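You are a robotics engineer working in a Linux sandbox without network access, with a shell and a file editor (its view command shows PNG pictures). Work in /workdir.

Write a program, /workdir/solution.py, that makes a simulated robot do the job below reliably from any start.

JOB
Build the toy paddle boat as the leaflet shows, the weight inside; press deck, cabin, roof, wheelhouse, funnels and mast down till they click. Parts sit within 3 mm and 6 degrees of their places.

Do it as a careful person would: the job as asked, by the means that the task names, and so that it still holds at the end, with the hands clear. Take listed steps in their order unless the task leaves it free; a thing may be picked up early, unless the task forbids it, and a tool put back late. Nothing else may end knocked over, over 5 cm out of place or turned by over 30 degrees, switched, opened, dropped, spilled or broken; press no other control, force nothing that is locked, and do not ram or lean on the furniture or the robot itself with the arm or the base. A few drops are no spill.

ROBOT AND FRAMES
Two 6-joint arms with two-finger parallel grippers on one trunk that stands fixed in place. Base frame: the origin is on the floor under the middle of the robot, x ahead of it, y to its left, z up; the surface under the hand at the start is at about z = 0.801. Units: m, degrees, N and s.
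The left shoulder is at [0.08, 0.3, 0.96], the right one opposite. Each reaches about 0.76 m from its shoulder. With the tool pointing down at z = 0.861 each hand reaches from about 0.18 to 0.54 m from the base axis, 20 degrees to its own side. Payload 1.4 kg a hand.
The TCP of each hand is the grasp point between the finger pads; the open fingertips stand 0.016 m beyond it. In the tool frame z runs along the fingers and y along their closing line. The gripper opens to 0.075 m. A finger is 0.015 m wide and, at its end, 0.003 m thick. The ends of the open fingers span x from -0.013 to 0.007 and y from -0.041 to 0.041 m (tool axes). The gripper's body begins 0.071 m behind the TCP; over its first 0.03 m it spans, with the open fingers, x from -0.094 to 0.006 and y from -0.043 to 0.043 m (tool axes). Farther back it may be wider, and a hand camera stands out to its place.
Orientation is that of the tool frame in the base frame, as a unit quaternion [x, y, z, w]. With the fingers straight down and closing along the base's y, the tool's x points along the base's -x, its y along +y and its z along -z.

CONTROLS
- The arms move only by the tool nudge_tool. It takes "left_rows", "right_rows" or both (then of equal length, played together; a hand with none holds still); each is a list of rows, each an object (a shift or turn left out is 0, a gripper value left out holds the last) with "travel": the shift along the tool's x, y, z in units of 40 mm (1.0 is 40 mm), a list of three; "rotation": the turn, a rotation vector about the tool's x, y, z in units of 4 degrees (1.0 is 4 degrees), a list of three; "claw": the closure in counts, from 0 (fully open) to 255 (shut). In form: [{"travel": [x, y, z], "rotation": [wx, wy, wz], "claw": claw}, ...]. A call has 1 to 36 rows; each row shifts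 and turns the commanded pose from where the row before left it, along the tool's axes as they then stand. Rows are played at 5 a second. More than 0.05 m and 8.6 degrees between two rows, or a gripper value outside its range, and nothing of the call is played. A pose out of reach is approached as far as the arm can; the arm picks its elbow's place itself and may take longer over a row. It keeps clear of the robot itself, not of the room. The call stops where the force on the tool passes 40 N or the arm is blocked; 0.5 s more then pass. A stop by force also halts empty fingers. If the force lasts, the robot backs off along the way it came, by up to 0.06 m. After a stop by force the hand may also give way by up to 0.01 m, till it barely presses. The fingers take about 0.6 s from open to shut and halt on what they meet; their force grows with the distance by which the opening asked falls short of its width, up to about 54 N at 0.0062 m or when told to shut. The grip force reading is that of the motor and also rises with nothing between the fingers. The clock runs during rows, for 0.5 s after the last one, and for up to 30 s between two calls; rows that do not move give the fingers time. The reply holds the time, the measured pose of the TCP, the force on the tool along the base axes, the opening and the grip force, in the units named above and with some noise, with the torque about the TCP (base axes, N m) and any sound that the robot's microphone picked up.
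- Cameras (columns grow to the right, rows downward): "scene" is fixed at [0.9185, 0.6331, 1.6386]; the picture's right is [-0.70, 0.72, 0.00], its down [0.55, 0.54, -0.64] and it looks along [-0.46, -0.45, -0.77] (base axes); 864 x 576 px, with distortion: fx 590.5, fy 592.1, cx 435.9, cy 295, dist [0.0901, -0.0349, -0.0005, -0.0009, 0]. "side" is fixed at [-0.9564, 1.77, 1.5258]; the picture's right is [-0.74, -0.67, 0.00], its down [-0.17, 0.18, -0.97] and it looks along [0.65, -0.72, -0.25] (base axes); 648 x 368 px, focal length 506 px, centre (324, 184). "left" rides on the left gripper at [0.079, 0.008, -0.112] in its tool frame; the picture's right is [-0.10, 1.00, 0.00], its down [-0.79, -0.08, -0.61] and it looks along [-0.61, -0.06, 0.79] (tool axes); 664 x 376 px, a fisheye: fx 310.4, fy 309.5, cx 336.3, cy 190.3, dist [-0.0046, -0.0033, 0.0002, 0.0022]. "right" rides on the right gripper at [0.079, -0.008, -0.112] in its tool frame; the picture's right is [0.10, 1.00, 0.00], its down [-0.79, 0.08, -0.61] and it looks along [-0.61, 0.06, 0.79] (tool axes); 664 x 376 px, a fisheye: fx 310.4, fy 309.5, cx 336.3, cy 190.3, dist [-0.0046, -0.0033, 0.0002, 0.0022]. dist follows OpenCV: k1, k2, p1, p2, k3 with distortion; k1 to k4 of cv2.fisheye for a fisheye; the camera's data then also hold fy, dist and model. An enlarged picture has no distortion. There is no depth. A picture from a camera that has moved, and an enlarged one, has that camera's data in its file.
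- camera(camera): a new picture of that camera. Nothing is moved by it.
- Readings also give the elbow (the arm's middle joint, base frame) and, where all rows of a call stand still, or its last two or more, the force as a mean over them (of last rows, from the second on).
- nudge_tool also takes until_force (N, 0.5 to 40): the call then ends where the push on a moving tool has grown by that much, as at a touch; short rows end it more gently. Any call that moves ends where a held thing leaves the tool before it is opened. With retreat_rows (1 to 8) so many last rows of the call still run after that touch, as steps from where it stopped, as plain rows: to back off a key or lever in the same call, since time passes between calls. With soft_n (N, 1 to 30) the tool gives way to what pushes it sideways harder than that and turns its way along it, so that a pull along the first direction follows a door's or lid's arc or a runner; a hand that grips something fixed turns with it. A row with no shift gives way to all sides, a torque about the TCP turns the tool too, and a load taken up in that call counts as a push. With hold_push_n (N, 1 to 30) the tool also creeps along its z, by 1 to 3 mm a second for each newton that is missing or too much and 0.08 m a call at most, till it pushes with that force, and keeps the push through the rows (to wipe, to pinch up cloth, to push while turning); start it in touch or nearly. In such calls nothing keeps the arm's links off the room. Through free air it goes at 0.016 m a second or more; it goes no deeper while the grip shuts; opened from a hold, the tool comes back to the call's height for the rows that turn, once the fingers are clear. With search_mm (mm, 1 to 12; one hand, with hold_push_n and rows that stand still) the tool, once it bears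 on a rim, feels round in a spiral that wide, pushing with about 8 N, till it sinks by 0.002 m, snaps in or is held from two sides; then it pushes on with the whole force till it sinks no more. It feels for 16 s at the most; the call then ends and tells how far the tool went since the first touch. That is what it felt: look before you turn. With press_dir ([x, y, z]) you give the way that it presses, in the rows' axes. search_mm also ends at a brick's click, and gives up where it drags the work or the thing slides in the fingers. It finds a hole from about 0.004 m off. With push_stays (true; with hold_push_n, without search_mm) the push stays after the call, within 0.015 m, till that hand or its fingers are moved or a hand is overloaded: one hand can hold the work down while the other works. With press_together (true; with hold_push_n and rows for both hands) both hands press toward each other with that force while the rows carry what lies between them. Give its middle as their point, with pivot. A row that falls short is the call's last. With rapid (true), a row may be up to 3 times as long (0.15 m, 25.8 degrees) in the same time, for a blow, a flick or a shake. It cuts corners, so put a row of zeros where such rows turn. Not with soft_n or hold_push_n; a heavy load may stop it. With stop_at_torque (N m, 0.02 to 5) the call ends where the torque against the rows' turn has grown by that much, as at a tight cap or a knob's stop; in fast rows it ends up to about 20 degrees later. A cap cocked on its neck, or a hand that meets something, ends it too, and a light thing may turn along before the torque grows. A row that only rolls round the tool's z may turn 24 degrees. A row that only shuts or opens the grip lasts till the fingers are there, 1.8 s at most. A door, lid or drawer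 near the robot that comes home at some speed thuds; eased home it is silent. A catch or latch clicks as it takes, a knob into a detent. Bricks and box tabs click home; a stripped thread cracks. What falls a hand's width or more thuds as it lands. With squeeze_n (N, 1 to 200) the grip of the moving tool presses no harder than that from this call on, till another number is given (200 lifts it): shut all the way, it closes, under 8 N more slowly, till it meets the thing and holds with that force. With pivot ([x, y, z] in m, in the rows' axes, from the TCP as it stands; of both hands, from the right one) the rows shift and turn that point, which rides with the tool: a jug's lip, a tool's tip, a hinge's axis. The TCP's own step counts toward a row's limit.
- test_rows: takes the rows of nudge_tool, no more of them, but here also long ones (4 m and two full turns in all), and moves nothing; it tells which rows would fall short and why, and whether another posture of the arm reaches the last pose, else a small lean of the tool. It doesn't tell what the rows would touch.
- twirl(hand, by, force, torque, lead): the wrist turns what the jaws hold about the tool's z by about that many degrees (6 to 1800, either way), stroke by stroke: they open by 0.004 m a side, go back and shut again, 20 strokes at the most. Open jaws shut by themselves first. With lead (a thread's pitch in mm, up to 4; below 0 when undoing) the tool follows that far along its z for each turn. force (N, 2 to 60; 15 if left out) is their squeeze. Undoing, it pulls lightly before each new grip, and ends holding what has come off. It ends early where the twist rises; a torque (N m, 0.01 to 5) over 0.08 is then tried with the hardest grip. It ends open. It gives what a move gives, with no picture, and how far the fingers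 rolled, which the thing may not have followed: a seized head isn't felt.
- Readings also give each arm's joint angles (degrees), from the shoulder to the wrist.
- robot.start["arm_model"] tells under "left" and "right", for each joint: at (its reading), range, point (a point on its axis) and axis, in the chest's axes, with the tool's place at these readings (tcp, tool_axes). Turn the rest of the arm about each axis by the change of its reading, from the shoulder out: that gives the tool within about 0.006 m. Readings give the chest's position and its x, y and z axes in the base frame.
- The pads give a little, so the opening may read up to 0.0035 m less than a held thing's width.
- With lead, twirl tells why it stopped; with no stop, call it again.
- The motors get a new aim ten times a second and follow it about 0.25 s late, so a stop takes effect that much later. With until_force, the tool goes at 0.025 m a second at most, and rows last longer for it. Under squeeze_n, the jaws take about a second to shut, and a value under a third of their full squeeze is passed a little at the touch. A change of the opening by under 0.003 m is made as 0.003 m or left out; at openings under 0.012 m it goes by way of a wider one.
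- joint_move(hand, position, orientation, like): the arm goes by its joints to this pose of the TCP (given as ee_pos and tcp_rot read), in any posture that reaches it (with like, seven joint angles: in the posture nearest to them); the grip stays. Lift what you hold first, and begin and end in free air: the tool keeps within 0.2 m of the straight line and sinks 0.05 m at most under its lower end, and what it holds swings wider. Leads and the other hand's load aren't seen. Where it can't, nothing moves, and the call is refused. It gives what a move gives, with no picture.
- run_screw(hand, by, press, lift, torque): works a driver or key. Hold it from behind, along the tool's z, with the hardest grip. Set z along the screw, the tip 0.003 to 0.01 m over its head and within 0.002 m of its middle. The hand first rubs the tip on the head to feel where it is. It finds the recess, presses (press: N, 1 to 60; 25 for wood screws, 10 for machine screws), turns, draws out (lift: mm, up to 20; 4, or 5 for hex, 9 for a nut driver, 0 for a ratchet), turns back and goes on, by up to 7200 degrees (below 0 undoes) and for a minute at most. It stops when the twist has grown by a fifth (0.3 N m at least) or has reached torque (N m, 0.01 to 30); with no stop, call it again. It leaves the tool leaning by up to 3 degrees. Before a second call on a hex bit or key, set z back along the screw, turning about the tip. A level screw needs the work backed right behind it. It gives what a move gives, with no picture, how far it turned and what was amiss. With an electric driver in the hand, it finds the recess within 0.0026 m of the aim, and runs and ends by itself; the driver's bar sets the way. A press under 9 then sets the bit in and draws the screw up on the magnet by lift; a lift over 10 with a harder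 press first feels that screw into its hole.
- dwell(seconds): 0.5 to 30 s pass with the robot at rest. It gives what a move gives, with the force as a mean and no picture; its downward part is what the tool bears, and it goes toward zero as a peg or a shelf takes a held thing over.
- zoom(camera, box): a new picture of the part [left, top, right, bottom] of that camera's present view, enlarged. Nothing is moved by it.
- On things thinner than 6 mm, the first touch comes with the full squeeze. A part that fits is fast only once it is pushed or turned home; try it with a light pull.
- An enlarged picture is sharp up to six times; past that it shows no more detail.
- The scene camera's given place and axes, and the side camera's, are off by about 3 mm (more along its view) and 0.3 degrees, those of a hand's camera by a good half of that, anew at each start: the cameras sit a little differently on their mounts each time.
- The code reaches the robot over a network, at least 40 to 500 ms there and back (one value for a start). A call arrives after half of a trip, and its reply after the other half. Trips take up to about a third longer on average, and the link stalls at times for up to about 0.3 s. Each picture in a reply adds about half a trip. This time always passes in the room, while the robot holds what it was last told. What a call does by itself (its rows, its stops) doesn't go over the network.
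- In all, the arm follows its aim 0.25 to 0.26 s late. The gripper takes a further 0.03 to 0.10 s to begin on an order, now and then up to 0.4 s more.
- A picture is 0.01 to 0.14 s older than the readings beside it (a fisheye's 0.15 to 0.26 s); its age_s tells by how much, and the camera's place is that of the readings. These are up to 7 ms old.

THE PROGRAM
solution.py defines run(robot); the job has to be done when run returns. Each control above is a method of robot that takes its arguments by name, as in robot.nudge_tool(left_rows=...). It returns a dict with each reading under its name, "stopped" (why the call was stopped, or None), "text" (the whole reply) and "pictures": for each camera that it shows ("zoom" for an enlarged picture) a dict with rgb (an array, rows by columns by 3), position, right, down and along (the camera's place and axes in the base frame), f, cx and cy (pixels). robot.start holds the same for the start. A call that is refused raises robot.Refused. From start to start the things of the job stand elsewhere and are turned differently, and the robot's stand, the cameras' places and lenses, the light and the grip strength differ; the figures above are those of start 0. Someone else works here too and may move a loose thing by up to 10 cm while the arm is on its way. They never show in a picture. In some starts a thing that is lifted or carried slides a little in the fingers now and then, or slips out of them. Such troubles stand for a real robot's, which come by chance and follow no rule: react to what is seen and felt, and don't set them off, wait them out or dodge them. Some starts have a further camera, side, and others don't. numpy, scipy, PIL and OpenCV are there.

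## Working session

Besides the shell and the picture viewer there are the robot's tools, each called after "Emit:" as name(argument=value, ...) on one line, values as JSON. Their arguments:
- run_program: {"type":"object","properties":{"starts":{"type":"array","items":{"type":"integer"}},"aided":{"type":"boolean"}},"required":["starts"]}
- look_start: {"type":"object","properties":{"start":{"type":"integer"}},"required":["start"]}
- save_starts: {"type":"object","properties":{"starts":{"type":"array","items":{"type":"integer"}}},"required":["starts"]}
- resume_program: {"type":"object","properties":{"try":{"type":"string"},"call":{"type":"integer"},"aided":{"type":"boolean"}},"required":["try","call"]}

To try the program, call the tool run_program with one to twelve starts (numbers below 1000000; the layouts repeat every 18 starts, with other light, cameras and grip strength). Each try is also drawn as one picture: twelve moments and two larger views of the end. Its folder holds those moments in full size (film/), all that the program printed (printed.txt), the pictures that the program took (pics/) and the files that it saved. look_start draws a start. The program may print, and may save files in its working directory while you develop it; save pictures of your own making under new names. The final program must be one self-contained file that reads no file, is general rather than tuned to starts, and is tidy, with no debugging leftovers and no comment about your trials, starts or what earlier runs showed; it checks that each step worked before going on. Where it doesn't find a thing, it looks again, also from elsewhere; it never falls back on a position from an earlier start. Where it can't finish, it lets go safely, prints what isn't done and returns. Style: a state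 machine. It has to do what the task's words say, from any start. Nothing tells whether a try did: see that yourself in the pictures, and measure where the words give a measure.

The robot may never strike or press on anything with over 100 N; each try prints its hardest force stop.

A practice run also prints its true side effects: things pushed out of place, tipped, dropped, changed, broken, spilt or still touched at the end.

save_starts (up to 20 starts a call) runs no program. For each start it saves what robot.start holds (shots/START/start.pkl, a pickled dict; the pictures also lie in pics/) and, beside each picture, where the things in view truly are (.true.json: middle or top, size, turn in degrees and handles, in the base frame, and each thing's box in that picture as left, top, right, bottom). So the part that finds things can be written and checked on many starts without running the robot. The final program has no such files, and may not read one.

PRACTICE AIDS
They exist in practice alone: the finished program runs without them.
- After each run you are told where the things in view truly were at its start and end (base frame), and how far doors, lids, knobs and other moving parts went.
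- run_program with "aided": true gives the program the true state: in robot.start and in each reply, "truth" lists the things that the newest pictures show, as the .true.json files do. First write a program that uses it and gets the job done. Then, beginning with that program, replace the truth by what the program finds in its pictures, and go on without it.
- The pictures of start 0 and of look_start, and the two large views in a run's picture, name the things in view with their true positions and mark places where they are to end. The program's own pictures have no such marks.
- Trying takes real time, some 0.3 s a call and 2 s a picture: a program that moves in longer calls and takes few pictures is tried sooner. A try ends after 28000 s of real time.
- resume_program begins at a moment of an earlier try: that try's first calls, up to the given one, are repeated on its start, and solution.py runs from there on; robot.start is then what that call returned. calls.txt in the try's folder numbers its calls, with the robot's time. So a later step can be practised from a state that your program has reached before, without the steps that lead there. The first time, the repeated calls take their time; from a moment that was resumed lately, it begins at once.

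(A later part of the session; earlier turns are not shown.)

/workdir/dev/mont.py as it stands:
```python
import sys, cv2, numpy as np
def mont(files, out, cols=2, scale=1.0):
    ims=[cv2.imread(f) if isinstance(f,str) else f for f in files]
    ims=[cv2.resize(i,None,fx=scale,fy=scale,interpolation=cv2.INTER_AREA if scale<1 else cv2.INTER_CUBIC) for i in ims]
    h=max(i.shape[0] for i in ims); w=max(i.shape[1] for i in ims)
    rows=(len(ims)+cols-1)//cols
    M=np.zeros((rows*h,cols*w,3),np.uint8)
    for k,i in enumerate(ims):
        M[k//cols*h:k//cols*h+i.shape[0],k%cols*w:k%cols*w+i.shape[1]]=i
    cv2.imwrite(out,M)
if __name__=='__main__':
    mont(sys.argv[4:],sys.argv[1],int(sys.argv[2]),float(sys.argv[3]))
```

```bash
cd /workdir && python3 dev/mont.py v/b.png 3 0.8 runs/004_start4/pics/04[789]*zoom*.png
```

```text
(no output)
```

View /workdir/v/b.png

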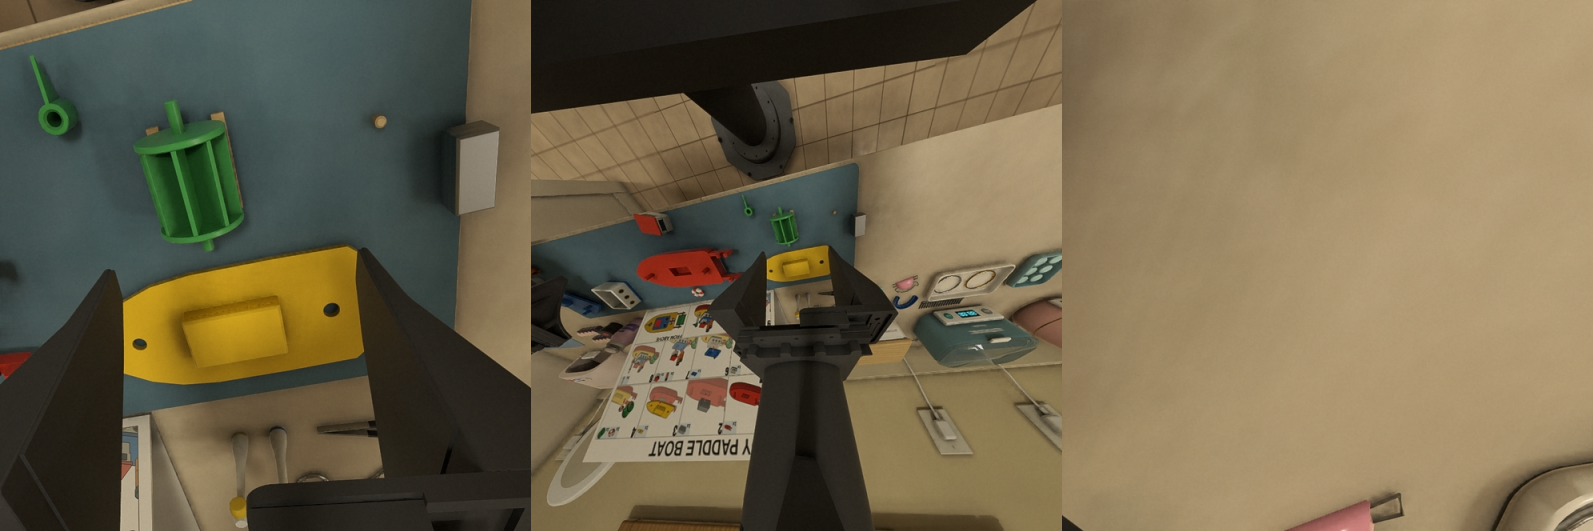

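```bash
mkdir -p /workdir/src /workdir/data && cd /workdir && cat > src/a_geometry.py <<'EOF'
import itertools
import math
from dataclasses import dataclass, field

import cv2
import numpy as np
from scipy.spatial import ConvexHull
from scipy.spatial.transform import Rotation

cv2.setNumThreads(1)

# ----------------------------------------------------------------------------
# Poses: 4 x 4 matrices, lengths in metres
# ----------------------------------------------------------------------------

MM = 0.001
DEG = math.pi / 180
X, Y, Z = np.eye(3)


def unit(v):
    v = np.asarray(v, float)
    return v / np.maximum(np.linalg.norm(v, axis=-1, keepdims=True), 1e-12)


def length(v):
    return float(np.linalg.norm(v))


def turn(vector):
    return cv2.Rodrigues(np.asarray(vector, float).reshape(3, 1))[0]


def turn_vector(rotation):
    return Rotation.from_matrix(rotation).as_rotvec()


def turn_between(a, b):
    """The smallest rotation that takes direction a to direction b."""
    axis = np.cross(a, b)
    if length(axis) < 1e-9:
        axis = 1e-9 * unit(np.cross(a, X if abs(a[0]) < 0.9 else Y))
    return turn(unit(axis) * math.atan2(length(axis), np.dot(a, b)))


def angle_between(a, b):
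    return math.atan2(length(np.cross(a, b)), np.dot(a, b))


def wrap(angle):
    return (angle + math.pi) % (2 * math.pi) - math.pi


def pose(rotation=None, position=(0, 0, 0)):
    result = np.eye(4)
    if rotation is not None:
        result[:3, :3] = rotation
    result[:3, 3] = position
    return result


def inverse(t):
    return pose(t[:3, :3].T, -t[:3, :3].T @ t[:3, 3])


def shifted(t, offset):
    result = np.array(t)
    result[..., :3, 3] += offset
    return result


def apply(t, points):
    return np.asarray(points) @ t[:3, :3].T + t[:3, 3]


def nudged(t, step):
    """The pose shifted by step[:3] and turned about its own origin by step[3:]."""
    return pose(turn(step[3:]) @ t[:3, :3], t[:3, 3] + step[:3])


def difference(a, b):
    """The step for which nudged(b, step) is a."""
    return np.r_[a[:3, 3] - b[:3, 3], turn_vector(a[:3, :3] @ b[:3, :3].T)]


def heading(t):
    return math.atan2(t[1, 0], t[0, 0])


def skew(v):
    return np.array([[0, -v[2], v[1]], [v[2], 0, -v[0]], [-v[1], v[0], 0.0]])
EOF
cat > dev/kin0.py <<'EOF'
import sys; sys.path.insert(0,'/workdir/src')
from a_geometry import *
import pickle
JOINTS=[0,1,3,4,5,6]
class Kinematics:
    """Forward and closed-form inverse kinematics of one arm, from the robot's own arm model."""

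    def __init__(self, model, chest):
        self.zero = np.radians(model["at"])[JOINTS]
        self.limits = np.radians(model["range"])[JOINTS]
        self.points = np.array(model["point"])[JOINTS] + chest
        self.axes = unit(np.array(model["axis"])[JOINTS])
        tool = Rotation.from_matrix(np.array(model["tool_axes"]).T).as_matrix()
        self.tool = pose(tool, np.array(model["tcp"]) + chest)
        neutral = np.radians([0, 0, 90, 90, 90, 0])
        self.tool, self.points, self.axes = self.chain(neutral)
        self.zero = neutral

    def chain(self, q):
        """The tool's pose and each joint's point and axis at the joint angles q."""
        t, points, axes = np.eye(4), [], []
        for point, axis, angle in zip(self.points, self.axes, q - self.zero):
            points.append(apply(t, point))
            axes.append(t[:3, :3] @ axis)
            rotation = turn(axis * angle)
            t = t @ pose(rotation, point - rotation @ point)
        return t @ self.tool, np.array(points), np.array(axes)
if __name__=='__main__':
  np.set_printoptions(precision=4,suppress=True,linewidth=150)
  for s in (0,2):
    d=pickle.load(open(f'/workdir/shots/{s}/start.pkl','rb'))
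    for h in ('left','right'):
        k=Kinematics(d['arm_model'][h],np.array([0,0,.96]))
        print(h,k.tool[:3],'\n',np.c_[k.points,k.axes])
EOF
python3 dev/kin0.py
```

```text
left [[-1.      0.0001  0.0001  0.281 ]
 [ 0.0001  1.      0.      0.3   ]
 [-0.0001  0.     -1.      1.0437]] 
 [[ 0.06    0.3     0.9191  0.      0.     -1.    ]
 [ 0.08    0.3     0.96    0.      1.      0.    ]
 [ 0.08    0.3     1.224   0.      1.     -0.    ]
 [ 0.325   0.2999  1.284   0.      1.     -0.    ]
 [ 0.3645  0.3     1.2101  1.     -0.      0.0001]
 [ 0.325   0.3     1.1747 -0.0001 -0.      1.    ]]
right [[-1.     -0.0001  0.      0.281 ]
 [-0.0001  1.     -0.0001 -0.3   ]
 [-0.     -0.0001 -1.      1.0437]] 
 [[ 0.06   -0.3     0.9191  0.      0.      1.    ]
 [ 0.08   -0.3     0.96   -0.0001  1.      0.    ]
 [ 0.08   -0.3     1.224  -0.0001  1.      0.    ]
 [ 0.3249 -0.2999  1.284  -0.0001  1.      0.    ]
 [ 0.3645 -0.3     1.21   -1.     -0.0001 -0.0001]
 [ 0.325  -0.3     1.1747 -0.     -0.0001 -1.    ]]
left [[-1.     -0.0001 -0.      0.281 ]
 [-0.0001  1.     -0.      0.3   ]
 [ 0.     -0.     -1.      1.0437]] 
 [[ 0.06    0.3     0.9191  0.      0.     -1.    ]
 [ 0.08    0.2999  0.96    0.      1.      0.    ]
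 [ 0.08    0.3     1.224   0.      1.     -0.    ]
 [ 0.325   0.3     1.284   0.      1.     -0.    ]
 [ 0.3645  0.3     1.21    1.     -0.      0.    ]
 [ 0.325   0.3     1.1748 -0.      0.0001  1.    ]]
right [[-1.      0.      0.0001  0.2811]
 [ 0.      1.     -0.0001 -0.3   ]
 [-0.0001 -0.0001 -1.      1.0437]] 
 [[ 0.06   -0.3     0.9191  0.      0.      1.    ]
 [ 0.08   -0.3     0.96   -0.      1.      0.    ]
 [ 0.08   -0.2999  1.224  -0.      1.     -0.    ]
 [ 0.325  -0.2999  1.284  -0.      1.     -0.    ]
 [ 0.3645 -0.3     1.2101 -1.     -0.     -0.0001]
 [ 0.325  -0.3     1.1747  0.0001 -0.0001 -1.    ]]
```

```bash
cd /workdir && cat > src/b_kinematics.py <<'EOF'
from a_geometry import *  # build: drop


# ----------------------------------------------------------------------------
# Arm kinematics. Joints: yaw, shoulder, elbow, wrist pitch, wrist yaw, roll
# ----------------------------------------------------------------------------

SIDE = {"left": 1, "right": -1}
SHOULDER_OUT, UPPER_ARM, WRIST_LINK = 0.02, 0.264, 0.0739
FOREARM, FOREARM_BEND = math.hypot(0.245, 0.06), math.atan2(0.06, 0.245)
WRIST_TO_TCP = np.array([0.044, 0.0, 0.1664])
FINGERS_DOWN = np.diag([-1.0, 1.0, -1.0])
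JOINT_LOW = np.radians([-120, -88, 2, -88, -88, -118])
JOINT_HIGH = np.radians([120, 118, 175, 88, 88, 118])


def arm_base(hand):
    return np.array([0.06, 0.3 * SIDE[hand], 0.96])


def axis_turns(axis, angles):
    """Rotation matrices about one of the base axes (0, 1 or 2)."""
    i, j = (axis + 1) % 3, (axis + 2) % 3
    result = np.zeros(np.shape(angles) + (3, 3))
    result[..., axis, axis] = 1
    result[..., i, i] = result[..., j, j] = np.cos(angles)
    result[..., j, i] = np.sin(angles)
    result[..., i, j] = -result[..., j, i]
    return result


def forward(hand, q):
    """Tool poses, and each joint's point and axis, for joint angles of shape (..., 6)."""
    q = np.asarray(q, float)
    yaw = axis_turns(2, q[..., 0])
    out, across = yaw[..., 0], yaw[..., 1]

    def link(angle):
        return out * np.sin(angle)[..., None] + Z * np.cos(angle)[..., None]

    pitch = q[..., 1:4].sum(-1)
    shoulder = arm_base(hand) + SHOULDER_OUT * out
    elbow = shoulder + UPPER_ARM * link(q[..., 1])
    wrist = elbow + FOREARM * link(q[..., 1] + q[..., 2] - FOREARM_BEND)
    centre = wrist + WRIST_LINK * link(pitch)
    pitched = yaw @ axis_turns(1, pitch - math.pi)
    rotation = pitched @ axis_turns(0, q[..., 4]) @ axis_turns(2, q[..., 5]) @ FINGERS_DOWN
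    tool = np.zeros(q.shape[:-1] + (4, 4))
    tool[..., :3, :3] = rotation
    tool[..., :3, 3] = centre + rotation @ WRIST_TO_TCP
    tool[..., 3, 3] = 1
    points = [shoulder - SHOULDER_OUT * out, shoulder, elbow, wrist, centre, centre]
    axes = [yaw[..., 2], across, across, across, pitched[..., 0], -rotation[..., 2]]
    return tool, np.stack(points, -2), np.stack(axes, -2)


def solve_joints(hand, tool):
    """Joint angles for tool poses, and their room to the nearest limit (below 0: out of reach)."""
    rotation = tool[..., :3, :3]
    centre = tool[..., :3, 3] - rotation @ WRIST_TO_TCP - arm_base(hand)
    yaw = np.arctan2(centre[..., 1], centre[..., 0])
    m = axis_turns(2, -yaw) @ rotation @ FINGERS_DOWN
    lean = np.arctan2(m[..., 0, 2], m[..., 2, 2])
    wrist_yaw = -np.arcsin(np.clip(m[..., 1, 2], -1, 1))
    roll = np.arctan2(m[..., 1, 0], m[..., 1, 1])
    out = np.hypot(centre[..., 0], centre[..., 1]) - SHOULDER_OUT + WRIST_LINK * np.sin(lean)
    up = centre[..., 2] + WRIST_LINK * np.cos(lean)
    cosine = (out**2 + up**2 - UPPER_ARM**2 - FOREARM**2) / (2 * UPPER_ARM * FOREARM)
    bend = np.arccos(np.clip(cosine, -1, 1))
    shoulder = np.arctan2(out, up) - np.arctan2(FOREARM * np.sin(bend), UPPER_ARM + FOREARM * np.cos(bend))
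    elbow = bend + FOREARM_BEND
    q = np.stack([yaw, shoulder, elbow, lean + math.pi - shoulder - elbow, wrist_yaw, roll], -1)
    room = np.minimum(q - JOINT_LOW, JOINT_HIGH - q).min(-1)
    return q, np.minimum(room, np.minimum(bend - 15 * DEG, 150 * DEG - bend) - np.maximum(cosine - 1, 0))


def jacobian(hand, q):
    """The tool's shift and turn (base axes) for a small turn of each joint."""
    tool, points, axes = forward(hand, q)
    return np.vstack([np.cross(axes, tool[:3, 3] - points).T, axes.T])
EOF
cat > dev/exp.py <<'EOF'
"""helpers for early experiments"""
import sys; sys.path.insert(0,'/workdir/src')
from b_kinematics import *
import pickle,time
np.set_printoptions(precision=2,suppress=True,linewidth=170)
def rpose(r,h): return pose(Rotation.from_quat(r[h+'_tcp_rot']).as_matrix(),r[h+'_ee_pos'])
class Bot:
    def __init__(s,robot): s.r=robot; s.last=robot.start; s.log=[]; s.cams=robot.start['pictures']
    def T(s,h): return rpose(s.last,h)
    def rows(s,h,goal,joint=True,step=0.045):
        T=s.T(h)
        qa,_=solve_joints(h,T); qb,room=solve_joints(h,goal)
        if room<0: print('UNREACH',h,goal[:3,3],np.degrees(qb))
        n=1
        while True:
            if joint: P=list(forward(h,qa+(qb-qa)*np.linspace(0,1,n+1)[:,None])[0])
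            else: d=difference(goal,T); P=[nudged(T,d*u) for u in np.linspace(0,1,n+1)]
            rows=[]
            for a,b in zip(P,P[1:]):
                d=inverse(a)@b; rows.append({'travel':list(d[:3,3]/.04),'rotation':list(turn_vector(d[:3,:3])/DEG/4)})
            if max(length(r['travel']) for r in rows)<step/.04 and max(length(r['rotation']) for r in rows)<2.1: return rows
            n+=1
    def go(s,joint=True,step=0.045,kw={},**goals):
        R={h:s.rows(h,g,joint,step) for h,g in goals.items()}
        n=max(map(len,R.values()))
        for h in R: R[h]+=[{}]*(n-len(R[h]))
        for i in range(0,n,36):
            s.last=s.r.nudge_tool(**{h+'_rows':R[h][i:i+36] for h in R},**kw)
            if s.last['stopped']: print('STOP',s.last['stopped']); break
        return s.last
    def nudge(s,h,rows,**kw):
        s.last=s.r.nudge_tool(**{h+'_rows':rows},**kw); return s.last
    def wait(s,t=0.5): s.last=s.r.dwell(seconds=t)
    def zoom(s,cam,box,tag=''):
        r=s.r.zoom(camera=cam,box=[int(round(b)) for b in box]); p=dict(r['pictures']['zoom'])
        p['png']=cv2.imencode('.png',p.pop('rgb'))[1]
        s.log.append(dict(cam=cam,tag=tag,pic=p,box=box,read={k:v for k,v in s.last.items() if k not in('pictures','truth','text','arm_model')},truth=r.get('truth')))
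    def scene_px(s,P):
        c=s.cams['scene']; d=(np.array(P)-c['position'])@np.array([c['right'],c['down'],c['along']]).T
        u=d[...,:2]/d[...,2:]; r2=(u**2).sum(-1,keepdims=True)
        return u*(1+c['dist'][0]*r2+c['dist'][1]*r2**2)*c['f']+[c['cx'],c['cy']], d[...,2]
    def scene_at(s,P,rad,tag=''):
        u,z=s.scene_px(P); h=max(rad/z*s.cams['scene']['f'],48); w=h*1.5
        u=np.clip(u,[w,h],[864-w,576-h])
        s.zoom('scene',[u[0]-w,u[1]-h,u[0]+w,u[1]+h],tag)
    def save(s,name='log.pkl'): pickle.dump(s.log,open(name,'wb'))
def down(h,p,tilt=0,roll=0):
    d=np.array(p)-arm_base(h); yaw=math.atan2(d[1],d[0])
    return pose(turn(Z*yaw)@turn(-Y*tilt*DEG)@turn(Z*roll*DEG)@FINGERS_DOWN,p)
def load(f):
    L=pickle.load(open(f,'rb'))
    for e in L: e['pic']['rgb']=cv2.imdecode(e['pic']['png'],1)
    return L
EOF
cat > solution.py <<'EOF'
import sys; sys.path.insert(0,'/workdir/dev')
from exp import *
NAMES=['boat hull','metal weight','paddle wheel','green flag','life ring','boat deck','boat cabin','cabin roof','boat wheelhouse','orange funnel','boat mast']
def run(robot):
    b=Bot(robot)
    b.go(joint=False,**{h:shifted(b.T(h),Z*max(0,0.98-b.T(h)[2,3])) for h in SIDE})
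    park={h:forward(h,np.radians([SIDE[h]*25,-15,105,80,0,0]))[0] for h in SIDE}
    b.go(**park); b.wait()
    for h in SIDE: print(h,'err',difference(b.T(h),park[h])/[MM,MM,MM,DEG,DEG,DEG],b.last[h+'_force'])
    b.zoom('scene',[0,0,864,576],'full')
    truth=[t for t in b.log[-1]['truth'] if t['name'] in NAMES]
    hull=[t for t in truth if t['name']=='boat hull']
    x=hull[0]['centre'][0] if hull else .44
    for y in (-.42,-.18,.06,.3): b.scene_at([x,y,.81],.15,'tile')
    for t in truth: b.scene_at(t['centre'],max(t['size'])*.5,t['name'])
    for yaw in (25,-10,-40):
        g={h:down(h,arm_base(h)*[1,1,0]+[.3*math.cos(yaw*DEG),.3*math.sin(yaw*DEG)*SIDE[h],1.03],3,-yaw*SIDE[h]*.7) for h in SIDE}
        b.go(**g); b.wait()
        for h in SIDE:
            print(h,'err',difference(b.T(h),g[h])/[MM,MM,MM,DEG,DEG,DEG],b.last[h+'_force'])
            b.zoom(h,[126,10,546,290],'survey')
    b.save()
EOF
python3 - <<'EOF'
import sys; sys.path.insert(0,'/workdir/dev')
from exp import *
d=pickle.load(open('/workdir/shots/2/start.pkl','rb'))
for h in SIDE:
    q,r=solve_joints(h,rpose(d,h)); print(np.degrees(q),r/DEG,d[h+'_joint angles'],difference(forward(h,q)[0],rpose(d,h)))
print(forward('left',np.radians([25,-15,105,80,0,0]))[0])
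print(solve_joints('left',down('left',[.36,.3,1.03],3))[0]/DEG)
EOF
```

```text
[ 0.47 26.47 91.75 62.24 -0.8  -0.24] 25.759524798253565 [-0.5, 26.5, 0.0, 91.7, 62.2, 89.2, -0.2] [ 0.  0. -0.  0. -0. -0.]
[-61.99  24.41  97.45  57.88   0.25  61.76] 30.119304562089738 [-62.0, 24.4, 0.0, 97.4, 57.9, 89.7, -61.8] [0. 0. 0. 0. 0. 0.]
[[-0.89 -0.42  0.16  0.24]
 [-0.42  0.91  0.07  0.38]
 [-0.17  0.   -0.98  1.03]
 [ 0.    0.    0.    1.  ]]
[ 0.   14.37 76.43 86.19 -0.    0.  ]
```

Emit:
run_program(starts=[0,1,2], aided=true)

```text
start 0: the program ran to its end; ended at 23 s after 32 calls; force stops 0; side effects: none; picture: runs/005_start0/film.png
truly, at the start (base frame, m): boat hull middle [0.585, 0.085, 0.836], turned -88.0 degrees; metal weight middle [0.526, 0.256, 0.82], turned 23.0 degrees; paddle wheel middle [0.46, 0.157, 0.831], turned 20.0 degrees; green flag middle [0.414, 0.38, 0.817], turned -102.0 degrees; life ring middle [0.421, 0.017, 0.814], turned -149.0 degrees; boat deck middle [0.527, 0.455, 0.818], turned -60.0 degrees; boat cabin middle [0.509, -0.131, 0.826], turned 155.0 degrees; cabin roof middle [0.607, -0.282, 0.823], turned -87.0 degrees; boat wheelhouse middle [0.453, -0.046, 0.824], turned -53.0 degrees; orange funnel middle [0.547, -0.195, 0.818], turned 138.0 degrees; orange funnel middle [0.458, -0.365, 0.818], turned 21.0 degrees; boat mast middle [0.505, -0.347, 0.849], turned -87.0 degrees; spare toothbrush head middle [0.676, 0.303, 0.839], turned -87.0 degrees; spare toothbrush head middle [0.674, 0.333, 0.839], turned -87.0 degrees; tweezers middle [0.68, 0.409, 0.804], turned -7.0 degrees; boat work board middle [0.525, 0.024, 0.809], turned -87.0 degrees
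truly, at the end (base frame, m): boat hull middle [0.585, 0.085, 0.836], turned -88.0 degrees; metal weight middle [0.526, 0.256, 0.82], turned 23.0 degrees; paddle wheel middle [0.46, 0.157, 0.831], turned 20.0 degrees; green flag middle [0.414, 0.38, 0.817], turned -102.0 degrees; life ring middle [0.421, 0.017, 0.814], turned -149.0 degrees; boat deck middle [0.527, 0.455, 0.818], turned -60.0 degrees; boat cabin middle [0.509, -0.131, 0.826], turned 155.0 degrees; cabin roof middle [0.607, -0.282, 0.823], turned -87.0 degrees; boat wheelhouse middle [0.453, -0.046, 0.824], turned -53.0 degrees; orange funnel middle [0.547, -0.195, 0.818], turned 138.0 degrees; orange funnel middle [0.458, -0.365, 0.818], turned 21.0 degrees; boat mast middle [0.505, -0.347, 0.849], turned -87.0 degrees; boat work board middle [0.525, 0.024, 0.809], turned -87.0 degrees
truly, parts that move: dabber dish slides from 0 (shut) to 4 (open) mm: -0 at the start, -0 to -0 on the way, -0 at the end
left err [ 0.61  0.66  1.19  0.02 -0.33 -0.54] [-0.2, 0.1, 0.6]
right err [ 2.41 -1.36  4.89 -0.69 -0.9   0.03] [0.0, 0.4, -0.1]
left err [-1.79  3.51  1.4   0.31 -0.63  0.88] [-0.8, -0.3, -1.0]
right err [-5.29  0.19 -3.6   0.65  0.23 -0.18] [-1.5, 0.9, -0.3]
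left err [ 2.96 -1.21  4.   -0.35 -0.24 -0.68] [-0.5, 0.7, -0.4]
right err [1.86 3.71 3.1  0.59 0.   0.11] [-1.2, -0.3, -0.3]
left err [-0.41 -2.66 -3.1   0.16  0.88  0.4 ] [0.3, -0.8, 0.2]
right err [ 0.49  1.56 -1.4  -0.49  0.6   0.29] [0.3, 0.7, 0.3]

start 1: the program ran to its end; ended at 15 s after 32 calls; force stops 0; side effects: none; picture: runs/005_start1/film.png
truly, at the start (base frame, m): boat hull middle [0.462, -0.049, 0.841], turned -96.0 degrees; metal weight middle [0.531, -0.082, 0.825], turned 88.0 degrees; paddle wheel middle [0.461, 0.172, 0.836], turned -128.0 degrees; green flag middle [0.618, 0.191, 0.814], turned 3.0 degrees; life ring middle [0.377, -0.124, 0.819], turned 31.0 degrees; boat deck middle [0.516, 0.384, 0.822], turned 126.0 degrees; boat cabin middle [0.498, -0.216, 0.831], turned 22.0 degrees; cabin roof middle [0.353, -0.485, 0.825], turned 177.0 degrees; boat wheelhouse middle [0.365, -0.32, 0.829], turned -117.0 degrees; orange funnel middle [0.431, -0.373, 0.823], turned 76.0 degrees; orange funnel middle [0.563, -0.381, 0.815], turned -14.0 degrees; boat mast middle [0.377, -0.414, 0.854], turned -96.0 degrees; dabber dish middle [0.601, -0.353, 0.896], slid to -0.0 (shut 0.0, open 0.004); polish remover dabber middle [0.601, -0.353, 0.847], turned -96.0 degrees; gel pot lid middle [0.589, -0.462, 0.833], turned -96.0 degrees; gel polish pot middle [0.589, -0.462, 0.817], turned -96.0 degrees
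truly, at the end (base frame, m): boat hull middle [0.462, -0.049, 0.841], turned -96.0 degrees; metal weight middle [0.531, -0.082, 0.825], turned 88.0 degrees; paddle wheel middle [0.461, 0.172, 0.836], turned -128.0 degrees; green flag middle [0.618, 0.191, 0.814], turned 3.0 degrees; life ring middle [0.377, -0.124, 0.819], turned 31.0 degrees; boat deck middle [0.516, 0.384, 0.822], turned 126.0 degrees; boat cabin middle [0.498, -0.216, 0.831], turned 22.0 degrees; cabin roof middle [0.353, -0.485, 0.825], turned 177.0 degrees; boat wheelhouse middle [0.365, -0.32, 0.829], turned -117.0 degrees; orange funnel middle [0.431, -0.373, 0.823], turned 76.0 degrees; orange funnel middle [0.563, -0.381, 0.815], turned -14.0 degrees; boat mast middle [0.377, -0.414, 0.854], turned -96.0 degrees; boat work board middle [0.457, -0.051, 0.814], turned -96.0 degrees; boat leaflet middle [0.674, -0.074, 0.938], turned -96.0 degrees; spare toothbrush head middle [0.651, 0.2, 0.844], turned -96.0 degrees; dabber dish middle [0.601, -0.353, 0.896], slid to -0.0 (shut 0.0, open 0.004)
truly, parts that move: dabber dish slides from 0 (shut) to 4 (open) mm: -0 at the start, -0 to -0 on the way, -0 at the end
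left err [-0.69 -0.64  3.59  0.05  0.03 -0.41] [0.6, -0.1, 1.2]
right err [ 1.01  0.34  3.29 -0.22 -0.29  0.3 ] [1.5, 0.8, -0.5]
left err [ 1.11  1.51 -0.7   0.33 -0.86  0.76] [0.4, -0.3, -0.6]
right err [-3.59 -1.01 -0.4  -0.09 -0.64 -0.41] [-1.4, 0.0, -1.3]
left err [-0.54 -1.21  2.   -0.34  0.22 -0.68] [-0.9, 0.9, -0.5]
right err [1.66 1.31 1.4  0.34 0.11 0.45] [-0.9, -0.8, -0.1]
left err [ 0.39 -1.86 -0.6   0.02  0.66  0.28] [0.2, -0.9, 0.6]
right err [ 1.39  1.56 -0.4  -0.    0.42  0.07] [0.2, 0.3, 0.5]

start 2: the program ran to its end; ended at 29 s after 32 calls; force stops 0; side effects: none; picture: runs/005_start2/film.png
truly, at the start (base frame, m): boat hull middle [0.305, -0.184, 0.841], turned 104.0 degrees; metal weight middle [0.309, 0.282, 0.825], turned -29.0 degrees; paddle wheel middle [0.257, -0.014, 0.836], turned 136.0 degrees; green flag middle [0.455, 0.166, 0.814], turned -104.0 degrees; life ring middle [0.395, -0.178, 0.819], turned -87.0 degrees; boat deck middle [0.385, 0.146, 0.823], turned -86.0 degrees; boat cabin middle [0.456, -0.541, 0.831], turned -120.0 degrees; cabin roof middle [0.381, -0.443, 0.828], turned -177.0 degrees; boat wheelhouse middle [0.363, -0.555, 0.829], turned 80.0 degrees; orange funnel middle [0.477, -0.365, 0.823], turned 123.0 degrees; orange funnel middle [0.382, -0.345, 0.823], turned -105.0 degrees; boat mast middle [0.333, -0.51, 0.854], turned -86.0 degrees; pacifier middle [0.498, 0.373, 0.829], turned -87.0 degrees; tweezers middle [0.504, 0.264, 0.809], turned -7.0 degrees; spare toothbrush head middle [0.499, 0.188, 0.844], turned -87.0 degrees; spare toothbrush head middle [0.501, 0.158, 0.844], turned -87.0 degrees
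truly, at the end (base frame, m): boat hull middle [0.305, -0.184, 0.841], turned 104.0 degrees; metal weight middle [0.309, 0.282, 0.825], turned -29.0 degrees; paddle wheel middle [0.257, -0.014, 0.836], turned 136.0 degrees; green flag middle [0.455, 0.166, 0.814], turned -104.0 degrees; life ring middle [0.395, -0.178, 0.819], turned -87.0 degrees; boat deck middle [0.385, 0.146, 0.823], turned -86.0 degrees; boat cabin middle [0.456, -0.541, 0.831], turned -120.0 degrees; cabin roof middle [0.381, -0.443, 0.828], turned -177.0 degrees; boat wheelhouse middle [0.363, -0.555, 0.829], turned 80.0 degrees; orange funnel middle [0.477, -0.365, 0.823], turned 123.0 degrees; orange funnel middle [0.382, -0.345, 0.823], turned -105.0 degrees; boat mast middle [0.333, -0.51, 0.854], turned -86.0 degrees; boat work board middle [0.349, -0.138, 0.814], turned -86.0 degrees; spare toothbrush head middle [0.501, 0.158, 0.844], turned -87.0 degrees; spare toothbrush head middle [0.499, 0.188, 0.844], turned -87.0 degrees; boat leaflet middle [0.569, -0.108, 0.939], turned -87.0 degrees
truly, parts that move: dabber dish slides from 0 (shut) to 4 (open) mm: -0 at the start, -0 to -0 on the way, -0 at the end
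left err [ 2.51  1.06  4.49  0.32 -0.99  0.41] [0.7, -0.3, 0.4]
right err [-0.69 -0.86  1.49 -0.15 -0.42  0.42] [0.2, -0.6, 0.0]
left err [-6.39 -2.29 -2.7  -0.42  0.36 -0.17] [-1.5, -0.7, -0.7]
right err [-2.79  0.79 -1.6  -0.04  0.04 -0.65] [-1.3, 0.2, -0.6]
left err [ 0.46  0.59  0.   -0.23  0.22 -0.33] [-0.2, -0.1, -0.3]
right err [-1.04 -0.99  0.2  -0.    0.33  0.44] [-0.4, -0.2, -0.6]
left err [-1.31 -0.96 -1.4   0.41 -0.08 -0.16] [0.1, 0.5, -0.4]
right err [ 0.49  0.86 -2.1  -0.    0.43 -0.05] [0.0, -1.5, 0.6]
```

```bash
cd /workdir; ls runs; df -h /workdir | tail -1; du -sh runs/*
```

```text
002_start4
003_start4
004_start4
005_start0
005_start1
005_start2
/dev/vda        252G  1.6G   80G   2% /
13M	runs/002_start4
1.7M	runs/003_start4
7.8M	runs/004_start4
32M	runs/005_start0
33M	runs/005_start1
35M	runs/005_start2
```

```bash
cd /workdir && sed -i "s/^def run(robot):/def run(robot):\n    sys.stdout=open('out.txt','w')/" solution.py && sed -i "s/    b.save()/    b.save(); sys.stdout.flush()/" solution.py
```

```text
(no output)
```

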